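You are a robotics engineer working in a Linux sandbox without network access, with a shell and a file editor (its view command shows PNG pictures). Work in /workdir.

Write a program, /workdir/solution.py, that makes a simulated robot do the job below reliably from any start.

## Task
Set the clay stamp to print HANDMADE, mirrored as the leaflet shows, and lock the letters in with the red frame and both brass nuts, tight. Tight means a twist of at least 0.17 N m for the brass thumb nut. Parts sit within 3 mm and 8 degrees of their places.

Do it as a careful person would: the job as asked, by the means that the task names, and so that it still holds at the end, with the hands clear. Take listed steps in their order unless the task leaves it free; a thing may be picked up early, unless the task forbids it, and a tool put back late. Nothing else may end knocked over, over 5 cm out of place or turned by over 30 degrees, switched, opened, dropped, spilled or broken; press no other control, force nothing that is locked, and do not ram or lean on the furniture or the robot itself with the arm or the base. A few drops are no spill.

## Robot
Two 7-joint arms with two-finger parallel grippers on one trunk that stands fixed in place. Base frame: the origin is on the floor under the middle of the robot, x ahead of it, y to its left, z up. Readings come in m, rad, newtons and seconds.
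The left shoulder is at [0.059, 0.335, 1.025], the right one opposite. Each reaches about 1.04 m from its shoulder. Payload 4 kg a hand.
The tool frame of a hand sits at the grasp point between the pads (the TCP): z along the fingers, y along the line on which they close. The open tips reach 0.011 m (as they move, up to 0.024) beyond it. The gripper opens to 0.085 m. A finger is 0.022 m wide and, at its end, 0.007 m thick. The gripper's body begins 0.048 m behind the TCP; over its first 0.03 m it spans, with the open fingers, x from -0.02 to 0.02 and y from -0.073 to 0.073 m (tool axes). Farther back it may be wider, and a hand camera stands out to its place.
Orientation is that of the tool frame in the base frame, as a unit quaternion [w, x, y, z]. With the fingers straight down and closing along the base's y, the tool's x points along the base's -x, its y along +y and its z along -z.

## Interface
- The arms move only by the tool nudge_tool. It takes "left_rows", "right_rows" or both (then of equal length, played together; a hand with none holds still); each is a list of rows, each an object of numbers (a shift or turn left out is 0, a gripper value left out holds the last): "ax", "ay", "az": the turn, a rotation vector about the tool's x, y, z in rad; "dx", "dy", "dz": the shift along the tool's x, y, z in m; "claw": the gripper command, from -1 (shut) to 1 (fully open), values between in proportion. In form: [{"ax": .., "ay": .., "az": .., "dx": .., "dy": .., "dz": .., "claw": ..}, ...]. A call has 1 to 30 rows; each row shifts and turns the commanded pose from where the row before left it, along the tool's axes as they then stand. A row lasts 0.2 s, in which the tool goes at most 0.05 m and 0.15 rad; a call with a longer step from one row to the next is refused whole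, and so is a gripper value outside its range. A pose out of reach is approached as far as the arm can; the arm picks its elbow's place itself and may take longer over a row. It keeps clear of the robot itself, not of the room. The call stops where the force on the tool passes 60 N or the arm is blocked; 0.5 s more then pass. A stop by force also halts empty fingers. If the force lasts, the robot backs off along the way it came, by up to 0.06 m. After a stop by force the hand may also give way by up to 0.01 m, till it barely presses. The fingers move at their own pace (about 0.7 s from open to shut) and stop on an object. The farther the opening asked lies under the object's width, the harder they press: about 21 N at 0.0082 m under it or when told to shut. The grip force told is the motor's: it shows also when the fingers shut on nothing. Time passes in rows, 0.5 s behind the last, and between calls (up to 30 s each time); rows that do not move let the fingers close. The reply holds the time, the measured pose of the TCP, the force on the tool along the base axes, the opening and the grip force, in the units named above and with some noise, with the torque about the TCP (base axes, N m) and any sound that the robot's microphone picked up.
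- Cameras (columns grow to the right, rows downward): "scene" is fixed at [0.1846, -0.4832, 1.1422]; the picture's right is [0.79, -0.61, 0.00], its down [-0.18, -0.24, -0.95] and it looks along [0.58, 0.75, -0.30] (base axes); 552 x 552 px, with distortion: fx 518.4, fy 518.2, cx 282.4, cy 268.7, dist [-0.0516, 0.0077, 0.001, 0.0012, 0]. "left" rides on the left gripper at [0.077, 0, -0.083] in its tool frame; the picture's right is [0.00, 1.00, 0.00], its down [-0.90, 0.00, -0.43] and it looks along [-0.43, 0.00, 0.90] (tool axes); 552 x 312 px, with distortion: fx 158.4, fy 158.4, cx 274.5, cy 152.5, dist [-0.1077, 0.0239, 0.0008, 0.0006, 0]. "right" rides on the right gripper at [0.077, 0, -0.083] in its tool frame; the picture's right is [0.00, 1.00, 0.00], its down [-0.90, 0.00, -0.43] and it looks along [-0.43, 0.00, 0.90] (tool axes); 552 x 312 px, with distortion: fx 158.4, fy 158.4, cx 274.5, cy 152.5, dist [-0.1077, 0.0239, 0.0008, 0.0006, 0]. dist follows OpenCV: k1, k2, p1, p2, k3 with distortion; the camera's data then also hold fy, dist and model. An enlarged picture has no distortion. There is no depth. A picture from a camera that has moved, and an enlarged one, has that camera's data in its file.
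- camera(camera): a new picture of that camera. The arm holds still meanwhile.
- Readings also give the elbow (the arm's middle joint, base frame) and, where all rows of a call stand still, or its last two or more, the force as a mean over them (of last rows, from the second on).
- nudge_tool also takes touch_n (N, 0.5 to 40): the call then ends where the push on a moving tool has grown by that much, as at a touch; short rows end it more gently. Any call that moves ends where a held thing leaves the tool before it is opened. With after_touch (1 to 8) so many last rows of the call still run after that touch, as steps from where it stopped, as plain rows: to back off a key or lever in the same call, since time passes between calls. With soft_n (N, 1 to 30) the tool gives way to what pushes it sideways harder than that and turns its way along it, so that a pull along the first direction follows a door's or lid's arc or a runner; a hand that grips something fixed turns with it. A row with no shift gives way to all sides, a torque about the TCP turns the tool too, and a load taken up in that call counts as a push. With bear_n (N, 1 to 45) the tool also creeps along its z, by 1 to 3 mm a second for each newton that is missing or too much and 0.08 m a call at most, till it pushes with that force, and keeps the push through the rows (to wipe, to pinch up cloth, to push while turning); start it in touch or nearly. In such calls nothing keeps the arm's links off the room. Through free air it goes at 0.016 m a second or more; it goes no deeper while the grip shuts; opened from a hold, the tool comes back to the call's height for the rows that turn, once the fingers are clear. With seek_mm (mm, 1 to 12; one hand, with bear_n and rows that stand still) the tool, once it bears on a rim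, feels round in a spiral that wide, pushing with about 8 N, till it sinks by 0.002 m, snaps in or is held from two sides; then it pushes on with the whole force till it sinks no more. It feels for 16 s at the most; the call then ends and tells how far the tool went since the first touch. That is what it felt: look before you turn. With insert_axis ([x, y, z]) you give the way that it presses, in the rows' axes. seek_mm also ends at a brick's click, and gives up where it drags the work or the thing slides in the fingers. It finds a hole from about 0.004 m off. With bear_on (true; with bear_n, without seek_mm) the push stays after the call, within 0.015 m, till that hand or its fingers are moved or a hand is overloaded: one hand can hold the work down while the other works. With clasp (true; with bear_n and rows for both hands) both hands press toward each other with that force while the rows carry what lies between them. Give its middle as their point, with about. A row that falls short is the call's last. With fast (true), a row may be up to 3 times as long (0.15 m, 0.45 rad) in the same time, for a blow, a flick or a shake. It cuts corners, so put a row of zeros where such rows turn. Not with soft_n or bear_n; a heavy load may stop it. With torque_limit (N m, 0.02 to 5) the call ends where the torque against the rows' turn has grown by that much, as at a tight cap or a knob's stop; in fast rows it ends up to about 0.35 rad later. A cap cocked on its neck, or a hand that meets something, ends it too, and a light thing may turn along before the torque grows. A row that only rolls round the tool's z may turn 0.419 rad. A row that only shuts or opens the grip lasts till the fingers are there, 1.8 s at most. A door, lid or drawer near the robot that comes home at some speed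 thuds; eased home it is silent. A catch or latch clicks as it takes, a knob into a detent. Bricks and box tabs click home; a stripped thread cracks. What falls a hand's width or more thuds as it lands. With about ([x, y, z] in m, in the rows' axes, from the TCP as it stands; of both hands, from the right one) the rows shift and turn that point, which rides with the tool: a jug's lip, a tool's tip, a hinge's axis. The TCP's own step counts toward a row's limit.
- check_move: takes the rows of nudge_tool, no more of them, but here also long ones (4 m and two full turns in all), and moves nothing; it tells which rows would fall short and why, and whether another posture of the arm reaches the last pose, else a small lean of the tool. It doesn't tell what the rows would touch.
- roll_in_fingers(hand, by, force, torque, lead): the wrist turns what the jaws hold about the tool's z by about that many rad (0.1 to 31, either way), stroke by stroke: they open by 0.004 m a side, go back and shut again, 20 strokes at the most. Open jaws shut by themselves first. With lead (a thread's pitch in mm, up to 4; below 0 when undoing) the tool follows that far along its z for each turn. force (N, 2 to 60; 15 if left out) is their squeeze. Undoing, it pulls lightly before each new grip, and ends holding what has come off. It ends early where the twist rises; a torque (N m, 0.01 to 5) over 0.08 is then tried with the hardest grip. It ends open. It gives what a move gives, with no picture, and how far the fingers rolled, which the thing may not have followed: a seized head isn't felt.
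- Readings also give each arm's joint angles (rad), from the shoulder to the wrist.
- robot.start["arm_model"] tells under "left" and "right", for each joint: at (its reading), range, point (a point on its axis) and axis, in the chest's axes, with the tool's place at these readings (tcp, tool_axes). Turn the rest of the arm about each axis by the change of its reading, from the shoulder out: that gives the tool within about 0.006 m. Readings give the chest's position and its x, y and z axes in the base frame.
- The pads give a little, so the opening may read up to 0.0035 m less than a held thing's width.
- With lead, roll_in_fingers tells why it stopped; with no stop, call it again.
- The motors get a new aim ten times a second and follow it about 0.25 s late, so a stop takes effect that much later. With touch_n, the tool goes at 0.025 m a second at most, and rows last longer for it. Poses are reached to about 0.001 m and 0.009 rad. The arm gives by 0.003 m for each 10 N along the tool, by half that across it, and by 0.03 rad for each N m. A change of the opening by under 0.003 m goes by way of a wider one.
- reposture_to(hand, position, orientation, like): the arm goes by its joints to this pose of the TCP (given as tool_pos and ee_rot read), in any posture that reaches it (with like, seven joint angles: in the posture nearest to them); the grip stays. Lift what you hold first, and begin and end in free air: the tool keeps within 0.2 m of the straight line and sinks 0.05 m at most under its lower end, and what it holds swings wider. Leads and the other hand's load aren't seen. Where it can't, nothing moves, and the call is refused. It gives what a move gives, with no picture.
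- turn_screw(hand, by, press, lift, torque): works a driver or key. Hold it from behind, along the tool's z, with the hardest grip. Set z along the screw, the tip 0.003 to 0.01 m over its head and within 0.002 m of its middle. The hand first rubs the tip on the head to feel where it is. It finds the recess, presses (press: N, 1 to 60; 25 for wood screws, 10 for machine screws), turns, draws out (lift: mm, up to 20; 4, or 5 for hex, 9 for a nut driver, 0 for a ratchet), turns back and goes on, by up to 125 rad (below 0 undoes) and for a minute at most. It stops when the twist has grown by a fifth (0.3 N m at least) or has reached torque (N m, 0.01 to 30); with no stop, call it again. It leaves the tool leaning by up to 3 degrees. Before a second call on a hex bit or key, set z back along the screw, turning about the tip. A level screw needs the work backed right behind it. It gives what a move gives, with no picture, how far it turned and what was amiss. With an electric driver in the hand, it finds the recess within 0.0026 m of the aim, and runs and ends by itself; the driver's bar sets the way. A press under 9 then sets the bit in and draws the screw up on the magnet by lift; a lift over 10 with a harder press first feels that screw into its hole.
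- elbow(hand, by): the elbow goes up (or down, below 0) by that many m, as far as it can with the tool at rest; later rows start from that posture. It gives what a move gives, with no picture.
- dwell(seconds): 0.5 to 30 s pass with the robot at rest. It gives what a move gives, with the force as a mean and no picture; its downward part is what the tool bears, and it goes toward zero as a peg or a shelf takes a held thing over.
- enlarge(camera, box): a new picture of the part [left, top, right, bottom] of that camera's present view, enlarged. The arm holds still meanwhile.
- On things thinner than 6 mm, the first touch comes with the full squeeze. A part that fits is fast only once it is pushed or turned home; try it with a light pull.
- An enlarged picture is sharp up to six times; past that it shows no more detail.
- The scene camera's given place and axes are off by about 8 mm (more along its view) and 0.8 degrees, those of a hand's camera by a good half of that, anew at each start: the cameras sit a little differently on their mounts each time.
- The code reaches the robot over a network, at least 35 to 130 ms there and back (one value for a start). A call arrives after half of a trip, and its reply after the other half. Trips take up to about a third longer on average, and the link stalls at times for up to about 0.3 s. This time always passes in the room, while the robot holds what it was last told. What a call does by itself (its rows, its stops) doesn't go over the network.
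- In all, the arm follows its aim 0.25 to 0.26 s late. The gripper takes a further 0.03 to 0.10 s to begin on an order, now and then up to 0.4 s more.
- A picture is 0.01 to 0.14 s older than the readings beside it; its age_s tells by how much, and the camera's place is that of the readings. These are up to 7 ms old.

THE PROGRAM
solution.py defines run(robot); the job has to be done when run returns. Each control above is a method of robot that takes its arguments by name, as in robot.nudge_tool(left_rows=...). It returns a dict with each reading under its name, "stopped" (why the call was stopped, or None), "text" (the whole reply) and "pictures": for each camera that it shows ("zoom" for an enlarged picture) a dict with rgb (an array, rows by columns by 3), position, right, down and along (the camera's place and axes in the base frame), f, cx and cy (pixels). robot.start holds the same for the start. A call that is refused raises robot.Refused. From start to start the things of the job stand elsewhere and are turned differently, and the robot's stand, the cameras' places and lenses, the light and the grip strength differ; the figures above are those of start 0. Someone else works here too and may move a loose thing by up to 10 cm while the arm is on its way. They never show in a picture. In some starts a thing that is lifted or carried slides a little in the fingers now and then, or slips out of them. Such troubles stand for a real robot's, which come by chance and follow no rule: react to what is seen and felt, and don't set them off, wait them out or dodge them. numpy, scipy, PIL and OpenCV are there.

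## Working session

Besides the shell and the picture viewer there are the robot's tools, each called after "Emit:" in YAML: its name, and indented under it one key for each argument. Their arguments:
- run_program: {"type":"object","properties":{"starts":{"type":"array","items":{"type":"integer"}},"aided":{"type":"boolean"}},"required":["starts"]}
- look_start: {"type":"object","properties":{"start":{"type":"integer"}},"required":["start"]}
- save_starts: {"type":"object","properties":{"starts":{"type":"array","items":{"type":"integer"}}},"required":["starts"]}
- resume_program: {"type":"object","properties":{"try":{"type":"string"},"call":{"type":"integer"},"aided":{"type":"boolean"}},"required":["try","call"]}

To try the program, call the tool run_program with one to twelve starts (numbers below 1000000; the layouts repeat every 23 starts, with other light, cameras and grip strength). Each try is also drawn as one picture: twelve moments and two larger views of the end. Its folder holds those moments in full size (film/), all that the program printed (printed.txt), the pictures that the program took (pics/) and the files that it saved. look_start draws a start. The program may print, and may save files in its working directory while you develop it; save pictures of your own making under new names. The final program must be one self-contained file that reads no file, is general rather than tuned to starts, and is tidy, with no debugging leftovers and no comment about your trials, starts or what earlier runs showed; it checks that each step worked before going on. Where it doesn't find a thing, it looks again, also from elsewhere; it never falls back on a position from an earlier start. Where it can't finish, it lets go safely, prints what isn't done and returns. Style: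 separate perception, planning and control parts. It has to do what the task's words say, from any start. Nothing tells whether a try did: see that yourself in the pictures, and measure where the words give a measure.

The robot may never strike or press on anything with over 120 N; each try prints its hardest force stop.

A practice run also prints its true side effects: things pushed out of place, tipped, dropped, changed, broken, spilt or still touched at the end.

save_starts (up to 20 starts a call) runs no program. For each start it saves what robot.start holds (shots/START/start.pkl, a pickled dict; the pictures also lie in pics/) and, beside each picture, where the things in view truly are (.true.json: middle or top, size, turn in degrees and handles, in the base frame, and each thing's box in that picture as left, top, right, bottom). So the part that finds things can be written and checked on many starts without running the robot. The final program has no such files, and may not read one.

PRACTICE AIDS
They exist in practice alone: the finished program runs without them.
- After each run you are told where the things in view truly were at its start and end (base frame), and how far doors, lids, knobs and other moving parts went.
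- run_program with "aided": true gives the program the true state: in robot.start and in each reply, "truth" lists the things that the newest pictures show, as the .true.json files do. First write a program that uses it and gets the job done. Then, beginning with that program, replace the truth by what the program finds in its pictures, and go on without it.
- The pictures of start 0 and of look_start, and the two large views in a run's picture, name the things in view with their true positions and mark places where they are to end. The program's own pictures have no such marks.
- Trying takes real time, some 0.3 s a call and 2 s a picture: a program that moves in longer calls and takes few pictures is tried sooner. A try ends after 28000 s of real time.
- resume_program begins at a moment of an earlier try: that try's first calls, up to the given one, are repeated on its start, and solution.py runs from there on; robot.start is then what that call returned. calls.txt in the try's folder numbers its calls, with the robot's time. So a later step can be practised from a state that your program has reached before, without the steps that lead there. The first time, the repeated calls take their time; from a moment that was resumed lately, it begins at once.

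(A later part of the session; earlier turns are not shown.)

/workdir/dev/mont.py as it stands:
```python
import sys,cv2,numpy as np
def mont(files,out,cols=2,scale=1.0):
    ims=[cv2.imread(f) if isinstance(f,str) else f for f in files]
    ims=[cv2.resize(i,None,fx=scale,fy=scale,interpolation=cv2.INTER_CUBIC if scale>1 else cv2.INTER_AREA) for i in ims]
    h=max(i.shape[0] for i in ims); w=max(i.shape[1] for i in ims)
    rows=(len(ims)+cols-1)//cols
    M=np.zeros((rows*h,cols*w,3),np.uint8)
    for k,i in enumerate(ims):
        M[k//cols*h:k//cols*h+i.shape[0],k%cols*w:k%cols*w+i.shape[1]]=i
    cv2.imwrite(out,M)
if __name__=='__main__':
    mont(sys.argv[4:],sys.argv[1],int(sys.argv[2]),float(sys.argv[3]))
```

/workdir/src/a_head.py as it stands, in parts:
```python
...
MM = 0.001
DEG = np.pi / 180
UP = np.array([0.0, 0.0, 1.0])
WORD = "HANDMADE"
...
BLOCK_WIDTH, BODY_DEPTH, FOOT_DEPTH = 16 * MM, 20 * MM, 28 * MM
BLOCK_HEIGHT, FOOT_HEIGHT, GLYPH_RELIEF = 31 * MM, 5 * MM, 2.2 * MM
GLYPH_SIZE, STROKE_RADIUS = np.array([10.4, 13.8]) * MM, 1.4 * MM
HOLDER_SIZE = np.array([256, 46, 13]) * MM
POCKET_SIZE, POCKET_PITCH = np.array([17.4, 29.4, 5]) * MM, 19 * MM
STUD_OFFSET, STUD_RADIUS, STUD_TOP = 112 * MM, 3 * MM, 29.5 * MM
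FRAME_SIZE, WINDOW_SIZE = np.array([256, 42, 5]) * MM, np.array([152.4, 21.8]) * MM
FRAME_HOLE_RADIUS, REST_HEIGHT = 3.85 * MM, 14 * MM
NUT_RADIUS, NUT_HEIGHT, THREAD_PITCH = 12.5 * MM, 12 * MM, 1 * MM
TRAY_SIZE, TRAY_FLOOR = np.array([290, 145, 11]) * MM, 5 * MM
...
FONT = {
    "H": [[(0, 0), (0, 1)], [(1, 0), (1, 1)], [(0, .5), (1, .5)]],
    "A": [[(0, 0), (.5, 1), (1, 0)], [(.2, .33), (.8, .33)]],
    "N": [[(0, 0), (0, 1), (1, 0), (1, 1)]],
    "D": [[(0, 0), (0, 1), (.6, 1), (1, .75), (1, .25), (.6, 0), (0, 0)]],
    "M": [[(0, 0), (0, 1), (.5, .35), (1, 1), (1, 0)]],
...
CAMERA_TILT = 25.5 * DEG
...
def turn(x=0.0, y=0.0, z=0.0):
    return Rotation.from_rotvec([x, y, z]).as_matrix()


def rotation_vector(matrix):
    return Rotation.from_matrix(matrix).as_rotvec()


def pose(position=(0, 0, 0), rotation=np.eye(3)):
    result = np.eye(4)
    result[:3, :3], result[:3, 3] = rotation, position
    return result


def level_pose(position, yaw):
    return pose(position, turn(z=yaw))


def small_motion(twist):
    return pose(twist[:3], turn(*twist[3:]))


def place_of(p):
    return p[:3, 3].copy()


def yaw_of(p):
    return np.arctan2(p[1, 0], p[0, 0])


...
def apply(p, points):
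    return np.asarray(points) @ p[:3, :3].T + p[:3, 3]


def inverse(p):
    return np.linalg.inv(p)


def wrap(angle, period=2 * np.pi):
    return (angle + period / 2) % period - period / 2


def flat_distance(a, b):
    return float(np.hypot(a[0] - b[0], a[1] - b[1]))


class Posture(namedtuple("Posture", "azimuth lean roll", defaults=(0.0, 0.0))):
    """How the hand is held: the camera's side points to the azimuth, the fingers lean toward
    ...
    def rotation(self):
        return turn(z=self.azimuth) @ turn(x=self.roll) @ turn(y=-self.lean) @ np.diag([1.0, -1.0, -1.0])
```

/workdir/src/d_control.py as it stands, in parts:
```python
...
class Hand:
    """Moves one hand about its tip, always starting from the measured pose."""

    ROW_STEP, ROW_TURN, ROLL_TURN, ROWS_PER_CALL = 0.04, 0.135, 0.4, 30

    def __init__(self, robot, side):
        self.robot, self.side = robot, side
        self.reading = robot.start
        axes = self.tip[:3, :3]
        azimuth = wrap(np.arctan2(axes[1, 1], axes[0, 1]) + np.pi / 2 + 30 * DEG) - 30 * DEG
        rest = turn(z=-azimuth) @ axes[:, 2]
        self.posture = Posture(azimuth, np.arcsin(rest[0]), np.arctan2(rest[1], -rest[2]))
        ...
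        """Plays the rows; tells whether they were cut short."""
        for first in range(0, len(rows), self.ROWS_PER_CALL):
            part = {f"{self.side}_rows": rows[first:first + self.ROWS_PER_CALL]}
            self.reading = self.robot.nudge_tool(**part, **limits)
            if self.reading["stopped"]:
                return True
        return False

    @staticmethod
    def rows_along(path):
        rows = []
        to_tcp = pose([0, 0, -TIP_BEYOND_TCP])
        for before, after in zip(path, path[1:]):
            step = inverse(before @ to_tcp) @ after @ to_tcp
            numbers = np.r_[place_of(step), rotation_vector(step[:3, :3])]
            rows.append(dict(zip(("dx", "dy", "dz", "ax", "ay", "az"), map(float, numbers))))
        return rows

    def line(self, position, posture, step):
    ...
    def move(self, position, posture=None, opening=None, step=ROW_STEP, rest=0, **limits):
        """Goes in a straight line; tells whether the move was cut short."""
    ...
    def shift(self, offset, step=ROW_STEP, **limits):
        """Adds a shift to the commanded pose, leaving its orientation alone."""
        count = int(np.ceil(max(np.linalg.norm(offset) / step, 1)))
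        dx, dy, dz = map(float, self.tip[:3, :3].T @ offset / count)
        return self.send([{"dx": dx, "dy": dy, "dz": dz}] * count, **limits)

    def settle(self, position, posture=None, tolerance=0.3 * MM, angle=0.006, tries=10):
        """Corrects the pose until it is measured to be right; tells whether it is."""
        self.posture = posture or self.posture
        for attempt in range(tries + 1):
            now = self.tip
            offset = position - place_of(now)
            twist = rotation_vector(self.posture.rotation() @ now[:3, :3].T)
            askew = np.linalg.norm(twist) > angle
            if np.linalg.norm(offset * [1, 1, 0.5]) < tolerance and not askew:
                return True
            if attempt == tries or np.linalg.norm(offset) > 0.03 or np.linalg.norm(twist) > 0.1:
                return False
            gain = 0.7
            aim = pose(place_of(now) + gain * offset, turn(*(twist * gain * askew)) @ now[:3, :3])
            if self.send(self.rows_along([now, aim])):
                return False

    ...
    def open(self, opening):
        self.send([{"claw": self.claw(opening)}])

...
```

```bash
cd /workdir; python3 - <<'EOF'
import pickle,numpy as np
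np.set_printoptions(linewidth=200,suppress=True)
L=pickle.load(open('runs/012_start4/log.pkl','rb'))
for k,v in L.items():
    print(k)
    for i,n in enumerate('xyz'): print('  ',n,(v[:,3+i]*1e3).round(1))
    print('   rz',(v[:,8]*1e3).round(0))
EOF
```

```text
A down2
   x [ 0.1  0.2  0.2  0.4 -0.5 -0.5 -0.4 -0.4 -0.2 -0.4 -0.3 -0.5 -0.5 -0.1  0.1  0. ]
   y [ 0.2  0.2  0.  -0.1  0.3 -0.1 -0.1 -0.1  0.   0.1 -0.2 -0.1 -0.1  0.8  0.8  0.6]
   z [-0.4 -0.5 -0.  -0.2  0.2 -0.4 -0.2  0.4 -0.3 -0.6 -0.3 -0.6 -0.8 -1.3 -0.1 -0.9]
   rz [-2. -2. -2. -2. -2. -2. -2. -2. -2. -2. -2. -2. -2. -2. -2. -2.]
B up2
   x [-0.4 -0.1  0.4  0.3  0.4  0.1  0.1  0.8  0.5  0.8  1.2  1.3  0.6  0.1 -0.2  0.5]
   y [ 0.2 -0.1  0.   0.1  0.   0.1  0.2 -1.1  0.2 -1.   0.1 -0.1 -0.8  0.  -1.3 -1.6]
   z [0.3 0.3 0.9 1.2 1.5 0.4 2.  1.2 1.5 0.5 1.1 1.  0.7 0.4 0.4 1.2]
   rz [-2. -2. -2. -2. -2. -2. -2. -2. -2. -2. -2. -2. -2. -2. -2. -5.]
C alt1
   x [-0.2 -0.2 -0.3 -0.1 -0.2 -0.2 -0.2 -0.4 -0.3 -0.2 -0.2 -1.1 -1.2 -1.3 -1.4 -0.3]
   y [0.5 0.6 0.6 0.5 0.6 0.6 0.6 0.3 0.4 0.8 0.5 1.3 1.1 1.2 1.2 0.7]
   z [-0.9  0.3 -0.8 -0.6 -0.7  0.4 -0.7 -1.5 -1.4 -1.4 -1.7 -0.5 -0.7 -0.3 -1.5 -0.7]
   rz [-2. -2. -2. -2. -2. -2. -2. -2. -2. -2. -2. -2. -2. -2. -2. -2.]
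D x.3
   x [-0.3 -0.3  0.7  0.2 -0.1 -0.4  0.2 -0.1 -0.4  0.6  0.5  0.2  0.6  0.2 -0.1 -0.2]
   y [ 0.2  0.9  0.4  0.5  0.6  0.6 -0.1  0.1  0.1  0.3  0.5  0.5  0.   0.   0.   0.3]
   z [ 0.  -0.9  0.4  0.1  0.2  0.2  0.3  0.2  0.3  0.1  0.3  0.3  0.3  0.3  0.4 -0.6]
   rz [-2. -2. -2. -2. -2. -2. -2. -2. -2. -2. -2. -2. -2. -2. -2. -2.]
E updown10
   x [-0.3  0.2 -0.1  0.9  0.4  1.   0.3  1.1  1.6  1.3  1.2  0.4  1.2  0.6  0.6 -0.5]
   y [ 0.3 -0.1 -0.7 -0.3 -0.4  0.  -0.8 -0.2 -0.5  0.2 -0.2  0.   0.3  0.3  0.9  0.8]
   z [ 0.1  1.3 -0.4  0.8  0.2  0.3 -0.6  0.   0.1  0.5 -0.7 -0.1  0.1 -0.3 -0.2 -0.5]
   rz [-2. -2. -2. -2. -2. -2. -2. -2. -2. -2. -2. -2. -2. -2. -2. -2.]
F down.2
   x [0.4 0.4 0.4 0.4 0.4 0.3 0.3 0.3 1.1 0.5 0.6 0.6 1.5 1.4 1.1 1. ]
   y [-0.2 -0.2 -0.2 -0.2 -0.2  0.1 -0.  -0.  -0.8 -1.6 -1.4 -1.5 -0.4 -0.5 -0.5 -0.5]
   z [ 0.8  0.9  1.1  1.3  1.5  0.5  0.7  1.  -0.2  0.2  0.6  0.7  0.9  0.9  0.2  0.3]
   rz [-2. -2. -2. -2. -2. -2. -2. -2. -2. -2. -2. -2. -2. -2. -2. -2.]
G down2touch
   x [-0.7 -1.3 -0.5 -0.7 -0.7 -0.4 -0.4 -0.4 -0.3 -1.2 -1.2 -0.1]
   y [-0.2  0.5 -0.5 -0.5 -0.5 -0.5 -0.5 -0.6 -0.5  0.  -0.2 -0.1]
   z [0.4 0.4 0.6 1.4 1.  0.5 1.  0.9 0.4 0.3 0.1 0.3]
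   rz [-2. -2. -5. -2. -2. -2. -2. -2. -2. -2. -2. -2.]
H y.15
   x [ 0.   0.   0.  -0.1 -0.1 -0.1 -0.1 -0.1 -0.1 -0.1 -0.1  0.3  0.3 -0.7 -0.7 -0.7]
   y [-0.2 -0.4 -0.5 -0.7 -0.9 -1.1 -1.1 -1.3 -1.4 -1.7 -1.7 -0.8 -1.  -0.7 -0.9 -1.1]
   z [0.  0.1 1.  0.9 0.9 0.9 0.9 0.9 0.9 0.9 0.9 1.1 0.9 0.9 0.8 0.8]
   rz [-2. -2. -2. -2. -2. -2. -2. -2. -2. -2. -2. -2. -2. -2. -2. -2.]
I down2slow
   x [ 0.1  0.8  0.9 -0.3 -0.1  0.7  0.8  0.6 -0.3 -0.2  0.1  0.4]
   y [-0.1  1.1  0.2  0.6  0.3  0.1  0.4  0.2  0.8  1.6  1.2  0.9]
   z [1.  1.1 0.7 1.5 2.2 2.1 3.3 3.1 2.  2.3 3.4 3. ]
   rz [-2. -2. -2. -2. -5. -2. -2. -2. -2. -2. -2. -2.]
J down.05
   x [0.1 0.1 0.1 0.1 0.1 0.1 0.1 0.1 0.1 0.1 0.1 0.1 0.1 0.1 0.1 0.1]
   y [0. 0. 0. 0. 0. 0. 0. 0. 0. 0. 0. 0. 0. 0. 0. 0.]
   z [0.2 0.2 0.2 0.3 0.3 0.4 0.4 0.5 0.5 0.6 0.6 0.7 0.7 0.8 0.8 0.9]
   rz [-2. -2. -2. -2. -2. -2. -2. -2. -2. -2. -2. -2. -2. -2. -2. -2.]
```

```bash
cd /workdir; python3 - <<'EOF'
import pickle,numpy as np
np.set_printoptions(linewidth=200,suppress=True)
L=pickle.load(open('runs/012_start4/log.pkl','rb'))
for k in ('H y.15','F down.2','D x.3','C alt1'):
    v=L[k]; print(k)
    for r in v: print(((r[:3]+r[3:6])*1e3).round(1),((r[9:]-v[0,9:])*1e3).round(0))
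A=np.vstack(list(L.values()))
for j in range(7): print(j,np.unique(A[:,9+j])[:26])
s=pickle.load(open('shots/4/start.pkl','rb')); print(s['arm_model']['left'])
EOF
```

```text
H y.15
[ 0.  -0.1  0. ] [0. 0. 0. 0. 0. 0. 0.]
[ 0.  -0.1  0.1] [0. 0. 0. 0. 0. 0. 0.]
[ 0.  -0.1  1. ] [ 0.  0.  0. -2. -2.  2.  0.]
[-0.1 -0.1  0.9] [ 0.  0.  0. -2. -2.  2.  0.]
[-0.1 -0.2  0.9] [ 0.  0.  0. -2. -2.  2.  0.]
[-0.1 -0.2  0.9] [ 0.  0.  0. -2. -2.  2.  0.]
[-0.1 -0.1  0.9] [ 0.  0.  0. -2. -2.  2.  0.]
[-0.1 -0.1  0.9] [ 0.  0.  0. -2. -2.  2.  0.]
[-0.1 -0.1  0.9] [ 0.  0.  0. -2. -2.  2.  0.]
[-0.1 -0.2  0.9] [ 0.  0.  0. -2. -2.  2.  0.]
[-0.1 -0.1  0.9] [ 0.  0.  0. -2. -2.  2.  0.]
[0.3 1.  1.1] [-1.  0.  0. -4. -2.  3.  2.]
[0.3 0.9 0.9] [-1.  0.  0. -4. -2.  3.  2.]
[-0.7  1.4  0.9] [-5. -3.  0.  5. -2.  0.  0.]
[-0.7  1.3  0.8] [-5. -3.  0.  5. -2.  0.  0.]
[-0.7  1.3  0.8] [-5. -3.  0.  5. -2.  0.  0.]
F down.2
[ 0.4 -0.2  0.6] [0. 0. 0. 0. 0. 0. 0.]
[ 0.4 -0.2  0.5] [0. 0. 0. 0. 0. 0. 0.]
[ 0.4 -0.2  0.5] [0. 0. 0. 0. 0. 0. 0.]
[ 0.4 -0.2  0.5] [0. 0. 0. 0. 0. 0. 0.]
[ 0.4 -0.2  0.5] [0. 0. 0. 0. 0. 0. 0.]
[ 0.3  0.1 -0.7] [-2.  1.  0.  1.  0. -2.  0.]
[ 0.3 -0.  -0.7] [-2.  1.  0.  1.  0. -2.  0.]
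[ 0.3 -0.  -0.6] [-2.  0.  0.  1.  0. -2.  0.]
[ 1.1 -0.8 -2. ] [ 2.  5.  0. -6.  0.  2.  2.]
[ 0.5 -1.6 -1.8] [ 2.  3.  2. -2.  0. -2.  0.]
[ 0.6 -1.4 -1.6] [ 2.  3.  2. -2.  0. -2.  0.]
[ 0.6 -1.5 -1.7] [ 2.  3.  2. -2.  0. -2.  0.]
[ 1.5 -0.4 -1.7] [ 2.  5.  2. -4.  0.  0.  2.]
[ 1.4 -0.5 -1.9] [ 2.  5.  2. -4.  0.  0.  2.]
[ 1.1 -0.5 -2.8] [ 2.  5.  2. -2.  0. -3.  2.]
[ 1.  -0.5 -2.9] [ 2.  5.  2. -2.  0. -3.  2.]
D x.3
[0.  0.2 0. ] [0. 0. 0. 0. 0. 0. 0.]
[ 0.3  0.9 -0.9] [ 0.  0.  2.  0.  0. -2.  2.]
[1.6 0.4 0.4] [  3.   4.   2. -12.   0.   7.   2.]
[1.4 0.5 0.1] [  3.   4.   2. -12.   0.   5.   2.]
[1.4 0.6 0.2] [  3.   4.   2. -12.   0.   5.   2.]
[1.4 0.6 0.2] [  3.   4.   2. -12.   0.   5.   2.]
[ 2.3 -0.1  0.3] [  7.   7.   2. -21.   0.  11.   4.]
[2.3 0.1 0.2] [  7.   7.   2. -21.   0.  11.   4.]
[2.3 0.1 0.3] [  7.   7.   2. -21.   0.  11.   4.]
[3.6 0.3 0.1] [ 10.  11.   3. -33.   0.  18.   7.]
[3.8 0.5 0.3] [  9.  11.   3. -33.   0.  18.   7.]
[3.8 0.5 0.3] [  9.  11.   3. -33.   0.  18.   7.]
[4.5 0.  0.3] [ 12.  14.   3. -44.   0.  23.   9.]
[4.4 0.  0.3] [ 12.  14.   3. -44.   0.  23.   9.]
[4.4 0.  0.4] [ 12.  14.   3. -44.   0.  23.   9.]
[ 4.6  0.3 -0.6] [ 12.  14.   3. -40.   0.  21.   9.]
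C alt1
[-0.2  0.5  0.1] [0. 0. 0. 0. 0. 0. 0.]
[-0.2  0.6  0.3] [0. 0. 0. 0. 0. 0. 0.]
[-0.3  0.6  0.2] [0. 0. 0. 0. 0. 0. 0.]
[-0.1  0.5 -0.6] [ 0.  0.  0.  2.  0. -2.  0.]
[-0.2  0.6  0.3] [ 0.  0.  0.  0. -2.  0.  0.]
[-0.2  0.6  0.4] [ 0.  0.  0.  0. -2.  0.  0.]
[-0.2  0.6  0.3] [ 0.  0.  0.  0. -2.  0.  0.]
[-0.4  0.3 -1.5] [ -3.   3. -15.   7.  14.  -5.  -4.]
[-0.3  0.4 -0.4] [ -3.   3. -17.   2.  16.  -2.  -6.]
[-0.2  0.8 -1.4] [ -3.   3. -17.   4.  16.  -3.  -4.]
[-0.2  0.5 -0.7] [ -3.   3. -17.   2.  16.  -2.  -6.]
[-1.1  1.3 -0.5] [ -7.   0. -17.  11.  16.  -5.  -6.]
[-1.2  1.1  0.3] [ -5.   0. -17.   9.  14.  -3.  -6.]
[-1.3  1.2 -0.3] [ -5.   0. -17.  11.  14.  -5.  -6.]
[-1.4  1.2 -0.5] [ -5.   0. -17.  11.  14.  -5.  -6.]
[-0.3  0.7 -0.7] [ -1.   3. -15.   2.  16.   0.  -4.]
0 [0.01  0.012 0.014 0.016 0.017 0.019 0.021 0.023 0.024 0.026 0.028 0.03  0.031 0.033 0.035 0.037 0.038 0.04  0.042 0.044 0.045 0.047 0.049 0.051 0.052 0.054]
1 [1.201 1.203 1.204 1.206 1.208 1.21  1.211 1.213 1.215 1.216 1.218 1.22  1.222 1.223 1.225 1.227 1.229 1.23  1.232 1.234 1.236 1.237 1.239 1.241 1.243 1.244]
2 [-0.815 -0.813 -0.812 -0.81  -0.808 -0.806 -0.805 -0.803 -0.801 -0.794 -0.792 -0.791 -0.789 -0.787 -0.785 -0.784 -0.782 -0.78  -0.778 -0.777 -0.775 -0.773 -0.771]
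3 [0.48  0.485 0.489 0.492 0.494 0.496 0.497 0.501 0.504 0.508 0.51  0.511 0.513 0.517 0.518 0.52  0.522 0.524 0.525 0.529 0.532 0.538 0.541 0.545 0.55  0.552]
4 [0.297 0.3   0.302 0.304 0.305 0.307 0.309 0.311 0.312 0.314 0.316 0.318 0.342 0.344]
5 [1.262 1.264 1.265 1.267 1.269 1.272 1.274 1.276 1.279 1.283 1.285 1.286 1.288 1.292 1.293 1.297 1.3   1.302 1.304 1.306 1.307 1.309 1.311 1.316 1.318 1.321]
6 [1.176 1.178 1.18  1.182 1.183 1.185 1.187 1.189 1.19  1.192 1.194 1.196]
{'at': [-0.68906, 0.63303, -1.25629, 1.57568, 0.61069, 1.38125, 2.51327], 'range': [[-3.05433, 3.05433], [-2.19911, 2.19911], [-3.05433, 3.05433], [0.03491, 2.53073], [-3.05433, 3.05433], [-2.04204, 2.04204], [-3.05433, 3.05433]], 'point': [[0.06, 0.33, -0.1284], [0.0566, 0.3341, 0.0], [0.1486, 0.4182, 0.1696], [0.2421, 0.4927, 0.3428], [0.4053, 0.3678, 0.3074], [0.4894, 0.3065, 0.2876], [0.4896, 0.3064, 0.1202]], 'axis': [[0.0, 0.0, -1.0], [-0.6359, 0.7718, 0.0], [0.4566, 0.3762, 0.8062], [0.395, 0.7263, -0.5625], [0.7949, -0.5771, -0.187], [0.5876, 0.8091, 0.0009], [0.0017, -0.0001, -1.0]], 'slides': [False, False, False, False, False, False, False], 'tcp': [0.4898, 0.3063, -0.0219], 'tool_axes': [[-1.0, -0.0002, -0.0017], [-0.0002, 1.0, -0.0001], [0.0017, -0.0001, -1.0]]}
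```

```bash
cd /workdir; python3 - <<'EOF'
p='src/d_control.py'; s=open(p).read()
a=s.index("    def settle("); b=s.index("    @staticmethod\n    def claw")
s=s[:a]+'''    def settle(self, position, posture=None, sideways=0.6 * MM, upward=0.8 * MM, angle=0.008, tries=16):
        """Corrects the pose until it is measured to be right; tells whether it is.

        The joints move in steps and ignore tiny commands, so each correction includes a small hop."""
        self.posture = posture or self.posture
        for attempt in range(tries + 1):
            now = self.tip
            offset = position - place_of(now)
            twist = rotation_vector(self.posture.rotation() @ now[:3, :3].T)
            miss = max(np.hypot(*offset[:2]) / sideways, abs(offset[2]) / upward, np.linalg.norm(twist) / angle)
            if miss < 1 + max(attempt - tries / 2, 0) / tries:
                return True
            if attempt == tries or np.linalg.norm(offset) > 0.03 or np.linalg.norm(twist) > 0.1:
                return False
            gain = max(0.9 / (1 + 0.4 * attempt), 0.4)
            aim = pose(place_of(now) + gain * offset, turn(*(gain * twist)) @ now[:3, :3])
            if self.send(self.rows_along([now, pose(self.HOP * UP) @ aim, aim])):
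                return False

'''+s[b:]
s=s.replace("ROW_STEP, ROW_TURN, ROLL_TURN, ROWS_PER_CALL = 0.04, 0.135, 0.4, 30","ROW_STEP, ROW_TURN, ROLL_TURN, ROWS_PER_CALL, HOP = 0.04, 0.135, 0.4, 30, 2.5 * MM")
open(p,'w').write(s)
EOF
cat > dev/postest.py <<'EOF'

def run(robot):
    L=Hand(robot,'left'); R=Hand(robot,'right'); R.move([0.28,-0.2,1.15])
    P=Posture(-88*DEG,CAMERA_TILT); rng=np.random.default_rng(0)
    send=L.send; log=[]
    def s2(rows,**k):
        r=send(rows,**k); log.append(L.position); return r
    L.send=s2
    for i in range(12):
        Q=np.array([.74,.05,.82])+rng.uniform(-1,1,3)*[.015,.04,.005]
        L.move(Q+[-.12,.05,.03],P); L.move(Q+[0,0,.02],P); log.clear(); L.move(Q)
        ok=L.settle(Q,sideways=.0003,upward=.0005,angle=.004)
        n=len(log)-1; e=[((p-Q)*1e3).round(1).tolist() for p in log]
        L.shift(-.004*UP); e2=((L.position-Q)*1e3).round(1); L.shift(-.004*UP)
        print(ok,n,str(e[:7]).replace(', ',' '),'->',e2,((L.position-Q)*1e3).round(1))
EOF
cat src/a_head.py src/d_control.py dev/postest.py > solution.py
```

```text
(no output)
```

Emit:
run_program:
  starts: [4]
  aided: true

```text
start 4: the program ran to its end; ended at 238 s after 220 calls; force stops 0; side effects: none; picture: runs/013_start4/film.png
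truly, at the start (base frame, m): type holder middle [0.738, 0.079, 0.755], turned -86.0 degrees; letter h block middle [0.572, 0.151, 0.76], turned -86.0 degrees; letter a block middle [0.572, 0.201, 0.76], turned -93.0 degrees; letter n block middle [0.631, 0.252, 0.76], turned -87.0 degrees; letter d block middle [0.573, 0.051, 0.76], turned 95.0 degrees; letter m block middle [0.633, 0.102, 0.76], turned -91.0 degrees; letter a block middle [0.633, 0.052, 0.76], turned -84.0 degrees; letter d block middle [0.632, 0.202, 0.76], turned 88.0 degrees; letter e block middle [0.573, 0.101, 0.76], turned -92.0 degrees; clamp frame middle [0.848, 0.042, 0.756], turned -106.0 degrees; brass thumb nut middle [0.733, 0.299, 0.746], turned -95.0 degrees; brass thumb nut middle [0.721, -0.109, 0.746], turned -64.0 degrees; letter t block middle [0.571, 0.251, 0.76], turned -94.0 degrees; letter k block middle [0.632, 0.152, 0.76], turned -85.0 degrees; type tray middle [0.602, 0.152, 0.745], turned -89.0 degrees; brush carton middle [0.64, -0.218, 0.749], turned -2.0 degrees
truly, at the end (base frame, m): type holder middle [0.738, 0.079, 0.755], turned -86.0 degrees; letter h block middle [0.572, 0.151, 0.76], turned -86.0 degrees; letter a block middle [0.572, 0.201, 0.76], turned -93.0 degrees; letter n block middle [0.631, 0.252, 0.76], turned -87.0 degrees; letter d block middle [0.573, 0.051, 0.76], turned 95.0 degrees; letter m block middle [0.633, 0.102, 0.76], turned -91.0 degrees; letter a block middle [0.633, 0.052, 0.76], turned -84.0 degrees; letter d block middle [0.632, 0.202, 0.76], turned 88.0 degrees; letter e block middle [0.573, 0.101, 0.76], turned -92.0 degrees; clamp frame middle [0.848, 0.042, 0.756], turned -106.0 degrees; brass thumb nut middle [0.733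, 0.299, 0.746], turned -95.0 degrees; brass thumb nut middle [0.721, -0.109, 0.746], turned -64.0 degrees; frame rest middle [0.848, 0.042, 0.747], turned -106.0 degrees; letter k block middle [0.632, 0.152, 0.76], turned -85.0 degrees; type tray middle [0.602, 0.152, 0.745], turned -89.0 degrees; letter t block middle [0.571, 0.251, 0.76], turned -94.0 degrees
True 12 [[0.6 -1.4 -1.8] [-0.1 0.1 0.5] [-0.0 -0.0 -0.9] [0.2 -0.7 0.2] [0.3 -0.6 0.0] [-1.0 -0.1 0.8] [-0.5 -0.6 0.4]] -> [-0.2  0.8 -3.4] [-0.4 -0.  -8.7]
True 8 [[1.6 -0.2 0.2] [0.0 0.7 0.0] [-0.1 -0.1 -0.8] [-0.1 0.2 -0.8] [-0.0 0.1 -0.4] [0.3 -0.8 -0.0] [0.4 0.1 0.0]] -> [-0.4 -0.1 -4.4] [ 1.   0.4 -8.5]
True 12 [[-1.6 0.3 -0.8] [0.1 -0.6 1.3] [0.0 -0.6 1.1] [-0.3 0.2 0.7] [-0.6 -0.4 0.3] [0.2 -0.1 -0.1] [0.0 0.2 -0.1]] -> [-0.4  0.7 -4.7] [-0.5  0.8 -7.8]
True 16 [[0.7 0.6 -0.6] [0.2 0.1 -1.0] [0.4 0.2 -0.2] [-0.7 0.4 -0.9] [0.7 0.2 -0.2] [0.9 0.5 0.2] [-0.5 -0.3 0.2]] -> [-0.7  0.  -5. ] [-0.5  0.1 -8.2]
True 11 [[1.3 -0.3 0.4] [-0.3 -0.3 0.3] [-0.6 0.4 -0.4] [-1.2 -0.4 -0.4] [0.0 0.1 -0.8] [0.0 -0.1 0.6] [0.1 0.4 0.1]] -> [-0.1  0.3 -3.6] [ 0.   0.1 -7.4]
False 16 [[-0.5 0.8 -1.0] [-0.1 -0.9 0.8] [0.4 0.2 1.2] [-0.4 0.4 0.4] [-0.3 0.8 -0.3] [0.5 -0.2 0.5] [-0.8 -1.4 -0.6]] -> [ 0.4 -0.3 -2.4] [ 0.3 -0.3 -6.7]
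False 16 [[0.2 -0.7 -0.9] [0.3 -0.8 -0.1] [0.5 -0.3 -0.7] [0.6 -0.2 -0.5] [1.0 0.3 -0.1] [0.4 -1.1 0.9] [0.8 0.1 0.3]] -> [-0.3  0.7 -4.1] [-0.1  0.8 -8.6]
True 14 [[2.0 0.1 0.2] [0.2 -0.6 0.0] [0.5 -1.1 -0.0] [0.1 -0.1 0.3] [-0.2 0.5 0.5] [-0.0 0.8 -0.1] [0.1 -0.3 -1.2]] -> [ 0.4 -0.3 -3.6] [ 0.3 -0.5 -8.3]
True 15 [[1.0 1.0 1.1] [-0.5 0.9 -1.3] [-1.0 0.3 -1.2] [-0.0 -0.6 -0.6] [0.1 -0.2 -0.2] [0.1 -0.0 -0.6] [-0.5 1.3 -0.4]] -> [ 0.2  1.  -4.3] [-0.1  0.8 -8.3]
False 16 [[1.1 0.0 1.5] [0.3 -0.5 0.7] [0.9 -0.5 -0.9] [0.4 0.7 -1.1] [0.5 0.5 0.3] [-0.9 0.5 -1.3] [0.7 0.1 0.5]] -> [ 0.7 -0.3 -4.1] [ 0.5 -0.2 -8.4]
True 12 [[0.5 0.0 1.2] [-0.4 -0.8 -0.3] [-0.2 -0.7 -0.6] [-0.2 -0.6 -0.0] [0.1 0.6 -1.4] [0.0 0.2 -0.2] [-0.3 0.2 -0.6]] -> [ 0.5  0.4 -4.2] [ 0.   0.2 -8.6]
True 11 [[1.2 0.4 0.9] [0.5 -0.8 -0.8] [0.5 -0.4 -0.6] [0.3 -0.9 -0.5] [0.2 -0.6 -0.3] [0.2 -0.2 -0.2] [-0.7 -0.2 -0.9]] -> [-0.6  0.8 -3.8] [-0.4 -0.6 -8.1]
```

```bash
cd /workdir/src; cat > b_perception.py <<'EOF'


# ---------------------------------------------------------------- perception: models

# Points on a part's top edge, their outward normals, how far a wall of the same colour
# hangs below them, and the colour channel in which the part stands out.
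Outline = namedtuple("Outline", "points normals wall channel")
Box = namedtuple("Box", "pose half")
Block = namedtuple("Block", "letter pose")


def rectangle(middle, size, height, wall, channel, hole=False, spacing=2 * MM):
    points, normals = [], []
    for axis in (0, 1):
        length = size[1 - axis] - 2 * spacing
        for along in np.linspace(-length / 2, length / 2, int(length / spacing) + 1):
            for side in (-1, 1):
                normal = side * np.eye(3)[axis]
                points.append(np.r_[middle, height] + normal * size[axis] / 2 + along * np.eye(3)[1 - axis])
                normals.append(-normal if hole else normal)
    return Outline(np.array(points), np.array(normals), wall, channel)


def circle(middle, radius, height, wall, channel, hole=False, count=32):
    angles = np.linspace(0, 2 * np.pi, count, endpoint=False)
    normals = np.c_[np.cos(angles), np.sin(angles), np.zeros(count)]
    return Outline(np.r_[middle, height] + radius * normals, -normals if hole else normals, wall, channel)


def strokes(letter):
    mirrored = [(np.array(line, float) - 0.5) * GLYPH_SIZE * [-1, 1] for line in FONT[letter]]
    return [(a, b) for line in mirrored for a, b in zip(line, line[1:])]


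def distance_to_strokes(letter, points):
    distances = []
    for a, b in strokes(letter):
        along = np.clip((points - a) @ (b - a) / ((b - a) @ (b - a)), 0, 1)
        distances.append(np.linalg.norm(points - a - along[..., None] * (b - a), axis=-1))
    return np.min(distances, axis=0)


@lru_cache(None)
def glyph_model(letter):
    spine, normals = [], []
    for a, b in strokes(letter):
        length = np.linalg.norm(b - a)
        along = (b - a) / length
        across = np.array([along[1], -along[0]])
        for t in np.linspace(0, 1, int(length / MM) + 1):
            spine += [a + t * (b - a)] * 2
            normals += [across, -across]
        spine += [a, b]
        normals += [-along, along]
    spine, normals = np.array(spine), np.array(normals)
    clear = distance_to_strokes(letter, spine + normals * (STROKE_RADIUS + 1.2 * MM)) > STROKE_RADIUS + 1.1 * MM
    edge, flat = (spine + normals * STROKE_RADIUS)[clear], np.zeros(clear.sum())
    return [Outline(np.c_[edge, flat + BLOCK_HEIGHT], np.c_[normals[clear], flat], GLYPH_RELIEF, "dark")]


def pocket_pose(index):
    """Where a block stands in the holder; the first one is on the right."""
    along = ((len(WORD) - 1) / 2 - index) * POCKET_PITCH
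    return pose([along, 0, HOLDER_SIZE[2] - POCKET_SIZE[2]])


def pockets_model(indices):
    return [rectangle(pocket_pose(i)[:2, 3], POCKET_SIZE, HOLDER_SIZE[2], 0, "light", hole=True) for i in indices]


def moved_model(model, p):
    return [o._replace(points=apply(p, o.points), normals=o.normals @ p[:3, :3].T) for o in model]


def holder_model(filled):
    letters = [o for i in filled for o in moved_model(glyph_model(WORD[i]), pocket_pose(i))]
    return pockets_model([i for i in range(len(WORD)) if i not in filled]) + letters


def frame_model():
    top = FRAME_SIZE[2]
    holes = [circle([side * STUD_OFFSET, 0], FRAME_HOLE_RADIUS, top, top, "red", True, 12) for side in (-1, 1)]
    return [rectangle([0, 0], FRAME_SIZE, top, top, "red", spacing=3 * MM),
            rectangle([0, 0], WINDOW_SIZE, top, top, "red", hole=True, spacing=3 * MM)] + holes


def nut_model():
    return [circle([0, 0], NUT_RADIUS - 0.4 * MM, NUT_HEIGHT, NUT_HEIGHT, "yellow", count=48),
            circle([0, 0], STUD_RADIUS, NUT_HEIGHT, 0, "yellow", hole=True, count=24)]


def tray_model():
    return [rectangle([0, 0], TRAY_SIZE, TRAY_SIZE[2] - 2 * MM, TRAY_SIZE[2] - 2 * MM, "yellow", spacing=8 * MM)]


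def block_box(p):
    return Box(p @ pose([0, 0, BLOCK_HEIGHT / 2]), np.array([BLOCK_WIDTH, FOOT_DEPTH, BLOCK_HEIGHT]) / 2 + 0.3 * MM)


def gripper_boxes(tip, opening):
    boxes = [Box(tip @ pose([0, 0, -0.095]), np.array([0.04, 0.075, 0.02]))]
    for side in (-1, 1):
        boxes.append(Box(tip @ pose([0, side * (opening / 2 + 0.005), -0.024]), np.array([0.0115, 0.0048, 0.0245])))
        boxes.append(Box(tip @ pose([0, side * (opening / 2 + 0.022), -0.056]), np.array([0.018, 0.021, 0.03])))
    return boxes


def hidden(eye, points, boxes):
    """Which points have one of the boxes between them and the eye."""
    result = np.zeros(points.shape[:-1], bool)
    for box in boxes:
        into = inverse(box.pose)
        start = apply(into, eye)
        rays = apply(into, points) - start + 1e-12
        a, b = (-box.half - start) / rays, (box.half - start) / rays
        enter, leave = np.minimum(a, b).max(-1), np.maximum(a, b).min(-1)
        result |= (enter < leave) & (enter < 1) & (leave > 0)
    return result


# ---------------------------------------------------------------- perception: pictures

class View:
    """An enlarged picture with the pose of the camera that took it."""

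    def __init__(self, picture, blockers, mount_error, white):
        axes = np.column_stack([picture["right"], picture["down"], picture["along"]])
        self.told = pose(picture["position"], Rotation.from_matrix(axes).as_matrix())
        self.camera = self.told @ mount_error
        self.f, self.centre = picture["f"], np.array([picture["cx"], picture["cy"]])
        self.blockers = blockers
        r, g, b = np.moveaxis(picture["rgb"].astype(np.float32) / white.astype(np.float32), 2, 0)
        light = np.log((r + g) / 2 + 0.15)
        self.channels = {"light": light, "dark": -light, "red": r - 1.6 * g + 0.6 * b, "yellow": (r + g) / 2 - b}
        self.size = np.array(light.shape[::-1])

    @property
    def eye(self):
        return place_of(self.camera)

    def project(self, points, camera=None):
        local = apply(inverse(self.camera if camera is None else camera), points)
        return self.f * local[..., :2] / np.maximum(local[..., 2:], 1e-6) + self.centre

    def sees(self, points, blockers=()):
        pixels = self.project(points)
        inside = ((pixels > 2) & (pixels < self.size - 3)).all(-1)
        return inside & ~hidden(self.eye, points, list(self.blockers) + list(blockers))

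    def pixels_per_metre(self, point):
        return self.f / max(apply(inverse(self.camera), point)[2], 1e-3)

    def sample(self, channel, pixels, blur=0.0):
        image = self.channels[channel]
        if blur > 0.3:
            image = cv2.GaussianBlur(image, (0, 0), blur)
        return cv2.remap(image, pixels.astype(np.float32), None, cv2.INTER_LINEAR, borderMode=cv2.BORDER_REPLICATE)

    def flatten(self, channel, plane, half, cell):
        """The picture redrawn on a plane, rows along its y; and which cells are in sight."""
        x, y = (np.arange(-n, n + 1) * cell for n in np.ceil(np.asarray(half) / cell))
        points = apply(plane, np.stack(np.broadcast_arrays(x[None], y[:, None], 0.0), -1))
        blur = 0.4 * cell * self.pixels_per_metre(place_of(plane))
        coarse = self.sees(points[::3, ::3])
        seen = np.repeat(np.repeat(coarse, 3, 0), 3, 1)[:len(y), :len(x)]
        return self.sample(channel, self.project(points), blur), seen


def white_of(picture):
    """The colour of the table, which fills most of a wide view."""
    pixels = picture["rgb"].reshape(-1, 3).astype(float)
    pale = pixels[pixels.min(1) > 0.55 * pixels.max(1)]
    return np.median(pale[pale.sum(1) > np.percentile(pale.sum(1), 30)], axis=0)


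def silhouette(outline, p, eye):
    """The outline where the eye sees it end: at the foot of walls that face the eye."""
    points, normals = apply(p, outline.points), outline.normals @ p[:3, :3].T
    facing = ((eye - points) * normals).sum(1) > 0
    return points - np.outer(facing * outline.wall, p[:3, 2]), normals


def spot(view, model, guess, span, cell, yaws=(0.0,), count=1):
    """The poses in the plane of the guess at which the model's edges best match the picture."""
    extent = max(np.linalg.norm(o.points[:, :2], axis=1).max() for o in model)
    margin = int(np.ceil(extent / cell)) + 2
    steps = np.ceil(np.broadcast_to(span, 2) / cell)
    layers = {}
    for outline in model:
        layers.setdefault((outline.channel, round(outline.points[0, 2], 4)), []).append(outline)
    slopes = {}
    for channel, height in layers:
        image, seen = view.flatten(channel, guess @ pose([0, 0, height]), (steps + margin - 0.5) * cell, cell)
        falling = -np.dstack([ndimage.gaussian_filter(image, 0.8, order=order) for order in ((0, 1), (1, 0))])
        strength = np.hypot(np.linalg.norm(falling, axis=2), 0.03)
        slopes[channel, height] = (falling * (seen / strength)[..., None]).astype(np.float32)
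    eye, total = apply(inverse(guess), view.eye), sum(len(o.points) for o in model)
    best, best_yaw = -np.inf, 0.0
    for yaw in yaws:
        score = 0
        for key, outlines in layers.items():
            template = np.zeros((2 * margin + 1, 2 * margin + 1, 2), np.float32)
            for outline in outlines:
                points, normals = silhouette(outline, level_pose([0, 0, 0], yaw), eye)
                flat = eye[:2] + (points[:, :2] - eye[:2]) * (eye[2] - key[1]) / (eye[2] - points[:, 2:])
                columns, rows = np.clip(np.round(flat / cell).astype(int) + margin, 0, 2 * margin).T
                np.add.at(template, (rows, columns), normals[:, :2] / total)
            score = score + cv2.matchTemplate(slopes[key], template, cv2.TM_CCORR)
        best_yaw, best = np.where(score > best, yaw, best_yaw), np.maximum(score, best)
    peaks = np.argwhere(best == ndimage.maximum_filter(best, int(0.01 / cell) | 1))
    peaks = sorted(peaks, key=lambda rc: -best[tuple(rc)])[:count]
    return [(float(best[r, c]), guess @ level_pose([*((np.array([c, r]) - steps) * cell), 0], best_yaw[r, c]))
            for r, c in peaks]


Edges = namedtuple("Edges", "slopes gaps strong pixel")


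def edges_near(view, outline, p, radius, blockers):
    """For each point of the outline in sight, the gap to the nearest edge in the picture
    and how that gap changes as the part moves."""
    points, normals = silhouette(outline, p, view.eye)
    seen = view.sees(points + normals * 0.7 * MM, blockers) & view.sees(points - normals * 0.3 * MM, blockers)
    if not seen.any():
        return None
    points, normals = points[seen], normals[seen]
    pixels, tiny = view.project(points), 1e-5
    scale = view.pixels_per_metre(points.mean(0))
    along = view.project(points + np.cross(p[:3, 2], normals) * tiny) - pixels
    along /= np.linalg.norm(along, axis=1)[:, None]
    out = along[:, ::-1] * [1, -1]
    out *= np.sign(((view.project(points + normals * tiny) - pixels) * out).sum(1))[:, None]

    reach = max(radius * scale, 1.5)
    offsets = np.linspace(-1.5 * reach, 1.5 * reach, 61)
    spacing, blur = offsets[1] - offsets[0], max(0.7, reach / 8)
    lines = pixels[:, None] + offsets[None, :, None] * out[:, None]
    profile = sum(view.sample(outline.channel, lines + side * along[:, None]) for side in (-1, 0, 1)) / 3
    fall = -ndimage.gaussian_filter1d(profile, blur / spacing, axis=1, order=1, mode="nearest") / spacing
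    peak = np.clip((fall * np.exp(-0.5 * (offsets / reach) ** 2)).argmax(1), 2, len(offsets) - 3)
    rows = np.arange(len(peak))
    peak = np.clip(peak + np.argmax([fall[rows, peak + k] for k in (-1, 0, 1)], axis=0) - 1, 1, len(offsets) - 2)
    a, b, c = (fall[rows, peak + k] for k in (-1, 0, 1))
    gaps = offsets[peak] + spacing * np.clip(0.5 * (a - c) / np.minimum(a - 2 * b + c, -1e-9), -1, 1)

    local = apply(inverse(p), points)
    slopes = [((view.project(apply(p @ small_motion(twist), local)) - pixels) * out).sum(1) / tiny
              for twist in np.eye(6) * tiny]
    return Edges(np.array(slopes).T / scale, gaps / scale, b * blur * 2.5 > 0.04, np.full(len(gaps), 1 / scale))


Fit = namedtuple("Fit", "pose agreement count")

# How far a fit may leave its guess: shifts along x, y, z and turns about them.
LYING_FLAT = np.array([0.02, 0.02, 0, 0, 0, 0.3])
AT_ANY_HEIGHT = np.array([0.02, 0.02, 0.02, 0, 0, 0.3])
ANYHOW = np.array([0.02, 0.02, 0.02, 0.3, 0.3, 0.3])


def refine(views, model, guess, freedom, radius, blockers=()):
    """Moves the model until its edges lie on those in the pictures."""
    p, free, travelled = guess, freedom > 0, np.zeros(6)
    for reach in np.maximum(radius * np.array([1, 1, 0.7, 0.5, 0.35, 0.25, 0.25]), 0.4 * MM):
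        found = [edges_near(view, outline, p, reach, blockers) for view in views for outline in model]
        found = [edges for edges in found if edges is not None]
        if not found:
            return Fit(p, 0.0, 0)
        slopes, gaps, strong, pixel = map(np.concatenate, zip(*found))
        slopes, step, prior = slopes[:, free], np.zeros(free.sum()), 1 / freedom[free] ** 2
        noise = np.maximum(0.5 * pixel, 0.12 * MM)
        for tolerance in (reach, reach / 2, reach / 4):
            weights = strong / (1 + ((gaps - slopes @ step) / np.maximum(tolerance, noise)) ** 2) / noise ** 2
            normal = slopes.T @ (slopes * weights[:, None]) + np.diag(prior)
            step = np.linalg.solve(normal, slopes.T @ (weights * gaps) - prior * travelled[free])
        twist = np.zeros(6)
        twist[free] = step
        p, travelled = p @ small_motion(twist), travelled + twist
    agreeing = strong & (np.abs(gaps - slopes @ step) < np.maximum(0.8 * pixel, 0.35 * MM))
    return Fit(p, float(agreeing.mean()), int(agreeing.sum()))


GLYPH_CELL, GLYPH_CELLS = 0.6 * MM, 19


@lru_cache(None)
def glyph_templates():
    """Each letter at each turn, drawn about its centre of area."""
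    steps = np.arange(-GLYPH_CELLS, GLYPH_CELLS + 1) * GLYPH_CELL
    grid = np.stack(np.meshgrid(steps, steps), -1)
    labels, images = [], []
    for letter in FONT:
        middle = grid[distance_to_strokes(letter, grid) < STROKE_RADIUS].mean(0)
        for yaw in np.arange(-180, 180, 6) * DEG:
            distance = distance_to_strokes(letter, grid @ turn(z=yaw)[:2, :2] + middle)
            image = np.clip((STROKE_RADIUS + 0.3 * MM - distance) / (1.2 * MM) + 0.5, 0, 1).ravel()
            labels.append((letter, yaw, middle))
            images.append((image - image.mean()) / np.linalg.norm(image - image.mean()))
    return labels, np.array(images)


def read_blocks(view, middle, half, floor):
    """The upright blocks in a stretch of the picture, taken to stand at the floor's height."""
    plane = pose([middle[0], middle[1], floor + BLOCK_HEIGHT - GLYPH_RELIEF / 2])
    light, seen = view.flatten("light", plane, half, GLYPH_CELL)
    around = cv2.morphologyEx(cv2.GaussianBlur(light, (0, 0), 1), cv2.MORPH_CLOSE, np.ones((13, 13)))
    ink = np.clip(around - light - 0.25, 0, 0.6) / 0.6
    labels, templates = glyph_templates()
    patches, count = ndimage.label((ink > 0.5) & seen, np.ones((3, 3)))
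    blocks = []
    for index, area in enumerate(ndimage.find_objects(patches), 1):
        size = np.array(patches[area].shape) * GLYPH_CELL
        if size.min() < 9 * MM or size.max() > 25 * MM:
            continue
        row, column = ndimage.center_of_mass(patches[area] == index) + np.array([area[0].start, area[1].start])
        patch = cv2.getRectSubPix(ink, (2 * GLYPH_CELLS + 1,) * 2, (column, row)).ravel()
        scores = templates @ (patch - patch.mean()) / np.linalg.norm(patch - patch.mean())
        letter, yaw, centre = labels[scores.argmax()]
        if scores.max() < 0.65:
            continue
        offset = (np.array([column, row]) - (np.array(light.shape[::-1]) - 1) / 2) * GLYPH_CELL
        position = middle[:2] + offset - turn(z=yaw)[:2, :2] @ centre
        fit = refine([view], glyph_model(letter), level_pose([*position, floor], yaw), LYING_FLAT, 1.3 * MM)
        if fit.agreement > 0.55 and fit.count > 0.45 * len(glyph_model(letter)[0].points):
            blocks.append(Block(letter, fit.pose))
    return blocks


def calibrate_mount(views, blocks, mount_error):
    """The hand camera's error on its mount and the blocks' height, from many views of the same blocks."""
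    top = [0, 0, BLOCK_HEIGHT]
    places = np.array([apply(block.pose, top) for block in blocks])
    twist = np.r_[place_of(mount_error), rotation_vector(mount_error[:3, :3])]
    for _ in range(2):
        sightings = []
        for view in views:
            view.camera = view.told @ small_motion(twist)
            for block in read_blocks(view, places.mean(0), np.ptp(places, axis=0)[:2] / 2 + 0.03, places[0, 2] - top[2]):
                place = apply(block.pose, top)
                index = np.linalg.norm(places - place, axis=1).argmin()
                if blocks[index].letter == block.letter and flat_distance(places[index], place) < 20 * MM:
                    sightings.append((view, index, view.project(place), view.pixels_per_metre(place)))

        def unpack(x):
            return np.c_[x[7:].reshape(-1, 2), np.full(len(blocks), x[6])]

        def misses(x):
            error, points = small_motion(x[:6]), unpack(x)
            seen = [(view.project(points[i], view.told @ error) - pixel) / scale for view, i, pixel, scale in sightings]
            return np.r_[np.ravel(seen) / MM, x[:6] * 10, (points - places).ravel()]

        start = np.r_[twist, places[0, 2], places[:, :2].ravel()]
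        rough = least_squares(misses, start, loss="soft_l1", f_scale=0.3, x_scale=MM)
        solved = least_squares(misses, rough.x, loss="cauchy", f_scale=0.3, x_scale=MM)
        twist, places = solved.x[:6], unpack(solved.x)
    scatter = np.median(np.abs(solved.fun[:2 * len(sightings)])) * MM if sightings else np.inf
    return small_motion(twist), places[0, 2] - top[2], scatter, len({id(s[0]) for s in sightings})
EOF
cat > ../dev/off.py <<'EOF'
import sys,pickle,time
sys.path.insert(0,'/workdir/dev')
from mont import mont
for f in ('a_head','b_perception'): exec(open(f'/workdir/src/{f}.py').read())
np.set_printoptions(linewidth=200,suppress=True,precision=2)
def load(run):
    S,tr=pickle.load(open(run+'/shots.pkl','rb')); w=white_of(S[1])
    V=[View(s,gripper_boxes(s['tip'],s['opening']),np.eye(4),w) for s in S]
    for v,s in zip(V,S): v.s=s
    return V,tr
def draw(v,items,k=2):
    im=cv2.resize(v.s['rgb'][...,::-1],None,fx=k,fy=k,interpolation=cv2.INTER_CUBIC)
    for model,p in items:
        for o in model:
            P,_=silhouette(o,p,v.eye); s=v.sees(P)
            for q,ok in zip((v.project(P)+.5)*k-.5,s):
                if abs(q).max()<1e4: cv2.circle(im,tuple(q.round().astype(int)),1,(0,255,0) if ok else (255,0,0),-1)
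    return im
def tw(p): return np.r_[place_of(p),rotation_vector(p[:3,:3])]*1e3
def tp(t,z): return level_pose(np.r_[t['centre'][:2],z],t['yaw']*DEG)
def err(p,q): return np.r_[(place_of(p)-place_of(q))*1e3,wrap(yaw_of(p)-yaw_of(q))/DEG]
EOF
cat > ../dev/t1.py <<'EOF'
from off import *
for st in (3,4,11,12,19,22):
    V,tr=load(f'runs/011_start{st}'); t=time.time()
    B=read_blocks(V[1],np.array([.65,.1]),(.17,.28),.745)
    print(st,''.join(b.letter for b in B),[round(yaw_of(b.pose)/DEG) for b in B],round(time.time()-t,1)); t=time.time()
    m,fl,sc,n=calibrate_mount([v for v in V if v.s['tag']=='cal'],B,np.eye(4))
    print('  ',tw(m),'floor',round(fl,4),'sc',round(sc*1e3,3),n,round(time.time()-t,1))
    pickle.dump((m,fl),open(f'runs/011_start{st}/cal.pkl','wb'))
    for v in V: v.camera=v.told@m
    B=read_blocks(V[1],np.array([.65,.1]),(.17,.28),fl)
    T=[t for t in V[1].s['truth'] if 'letter' in t['name']]
    E=np.array([min((err(b.pose,tp(t,.745)) for t in T),key=lambda e:np.hypot(*e[:2])) for b in B]); print('  ',E.mean(0),E.std(0))
EOF
cd ..; python3 dev/t1.py
```

```text
3 ADMEKTDANT [-90, -72, -96, -97, -89, 179, 85, -97, 86, -98] 0.3
   [ 1.46  5.36 -3.49  4.11  5.34 -5.41] floor 0.7438 sc 0.071 7 1.0
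   [ -0.13   1.17  -1.19 -10.39] [ 0.63  0.69  0.   28.55]
4 ADEMHKADTN [-85, 93, -92, -92, 93, -84, -95, 88, -94, -89] 0.2
   [  0.83   1.48  -5.86  -3.51   5.91 -11.29] floor 0.7439 sc 0.065 8 1.2
   [-0.85  0.27 -1.08  0.1 ] [0.84 0.33 0.   0.76]
11 AMTAAT [-89, -97, 178, -100, -113, -100] 0.2
   [ -1.14  -4.11  -6.82  -1.42   4.76 -14.54] floor 0.7444 sc 0.042 6 1.1
   [  0.7    0.85  -0.65 -17.59] [ 1.43  1.07  0.   33.21]
12 ADMEKTDANT [-89, -92, -95, -97, -90, 179, 83, -98, 88, -98] 0.2
   [1.49 1.53 8.03 2.52 1.62 1.55] floor 0.7437 sc 0.067 8 1.0
   [-0.11  1.31 -1.3  26.54] [ 0.31  0.6   0.   80.58]
19 AAEKAN [-87, 109, -94, -87, -96, -92] 0.1
   [-0.37 -1.25  4.85 -1.24 -0.85 -4.5 ] floor 0.7438 sc 0.081 8 0.9
   [ -0.49  -0.52  -1.16 -26.93] [ 1.33  0.77  0.   58.62]
22 DAEAKATN [99, -80, -86, 113, -79, -89, -89, -86] 0.1
   [  2.52  -2.93 -13.91 -10.66  -5.69   7.68] floor 0.7438 sc 0.089 8 1.2
   [-0.27  0.34 -1.19 19.72] [ 0.71  0.52  0.   55.83]
```

```bash
cd /workdir; cat > dev/t2.py <<'EOF'
from off import *
ims=[]
for st in (3,11,19,22):
    V,tr=load(f'runs/011_start{st}'); m,fl=pickle.load(open(f'runs/011_start{st}/cal.pkl','rb'))
    for v in V: v.camera=v.told@m
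    c=np.array(tr['type tray']['centre'])
    for i in (1,2):
        light,seen=V[i].flatten('light',level_pose([c[0],c[1],.774],-np.pi/2),(.13,.055),GLYPH_CELL)
        around = cv2.morphologyEx(cv2.GaussianBlur(light, (0, 0), 1), cv2.MORPH_CLOSE, np.ones((13, 13)))
        ink = np.clip(around - light - 0.25, 0, 0.6) / 0.6
        ims.append(np.dstack([np.hstack([np.clip(light*130+190,0,255),ink*255])[::-1]]*3).astype(np.uint8))
mont(ims,'/tmp/m.png',2,1)
EOF
python3 dev/t2.py
```

```text
(no output)
```

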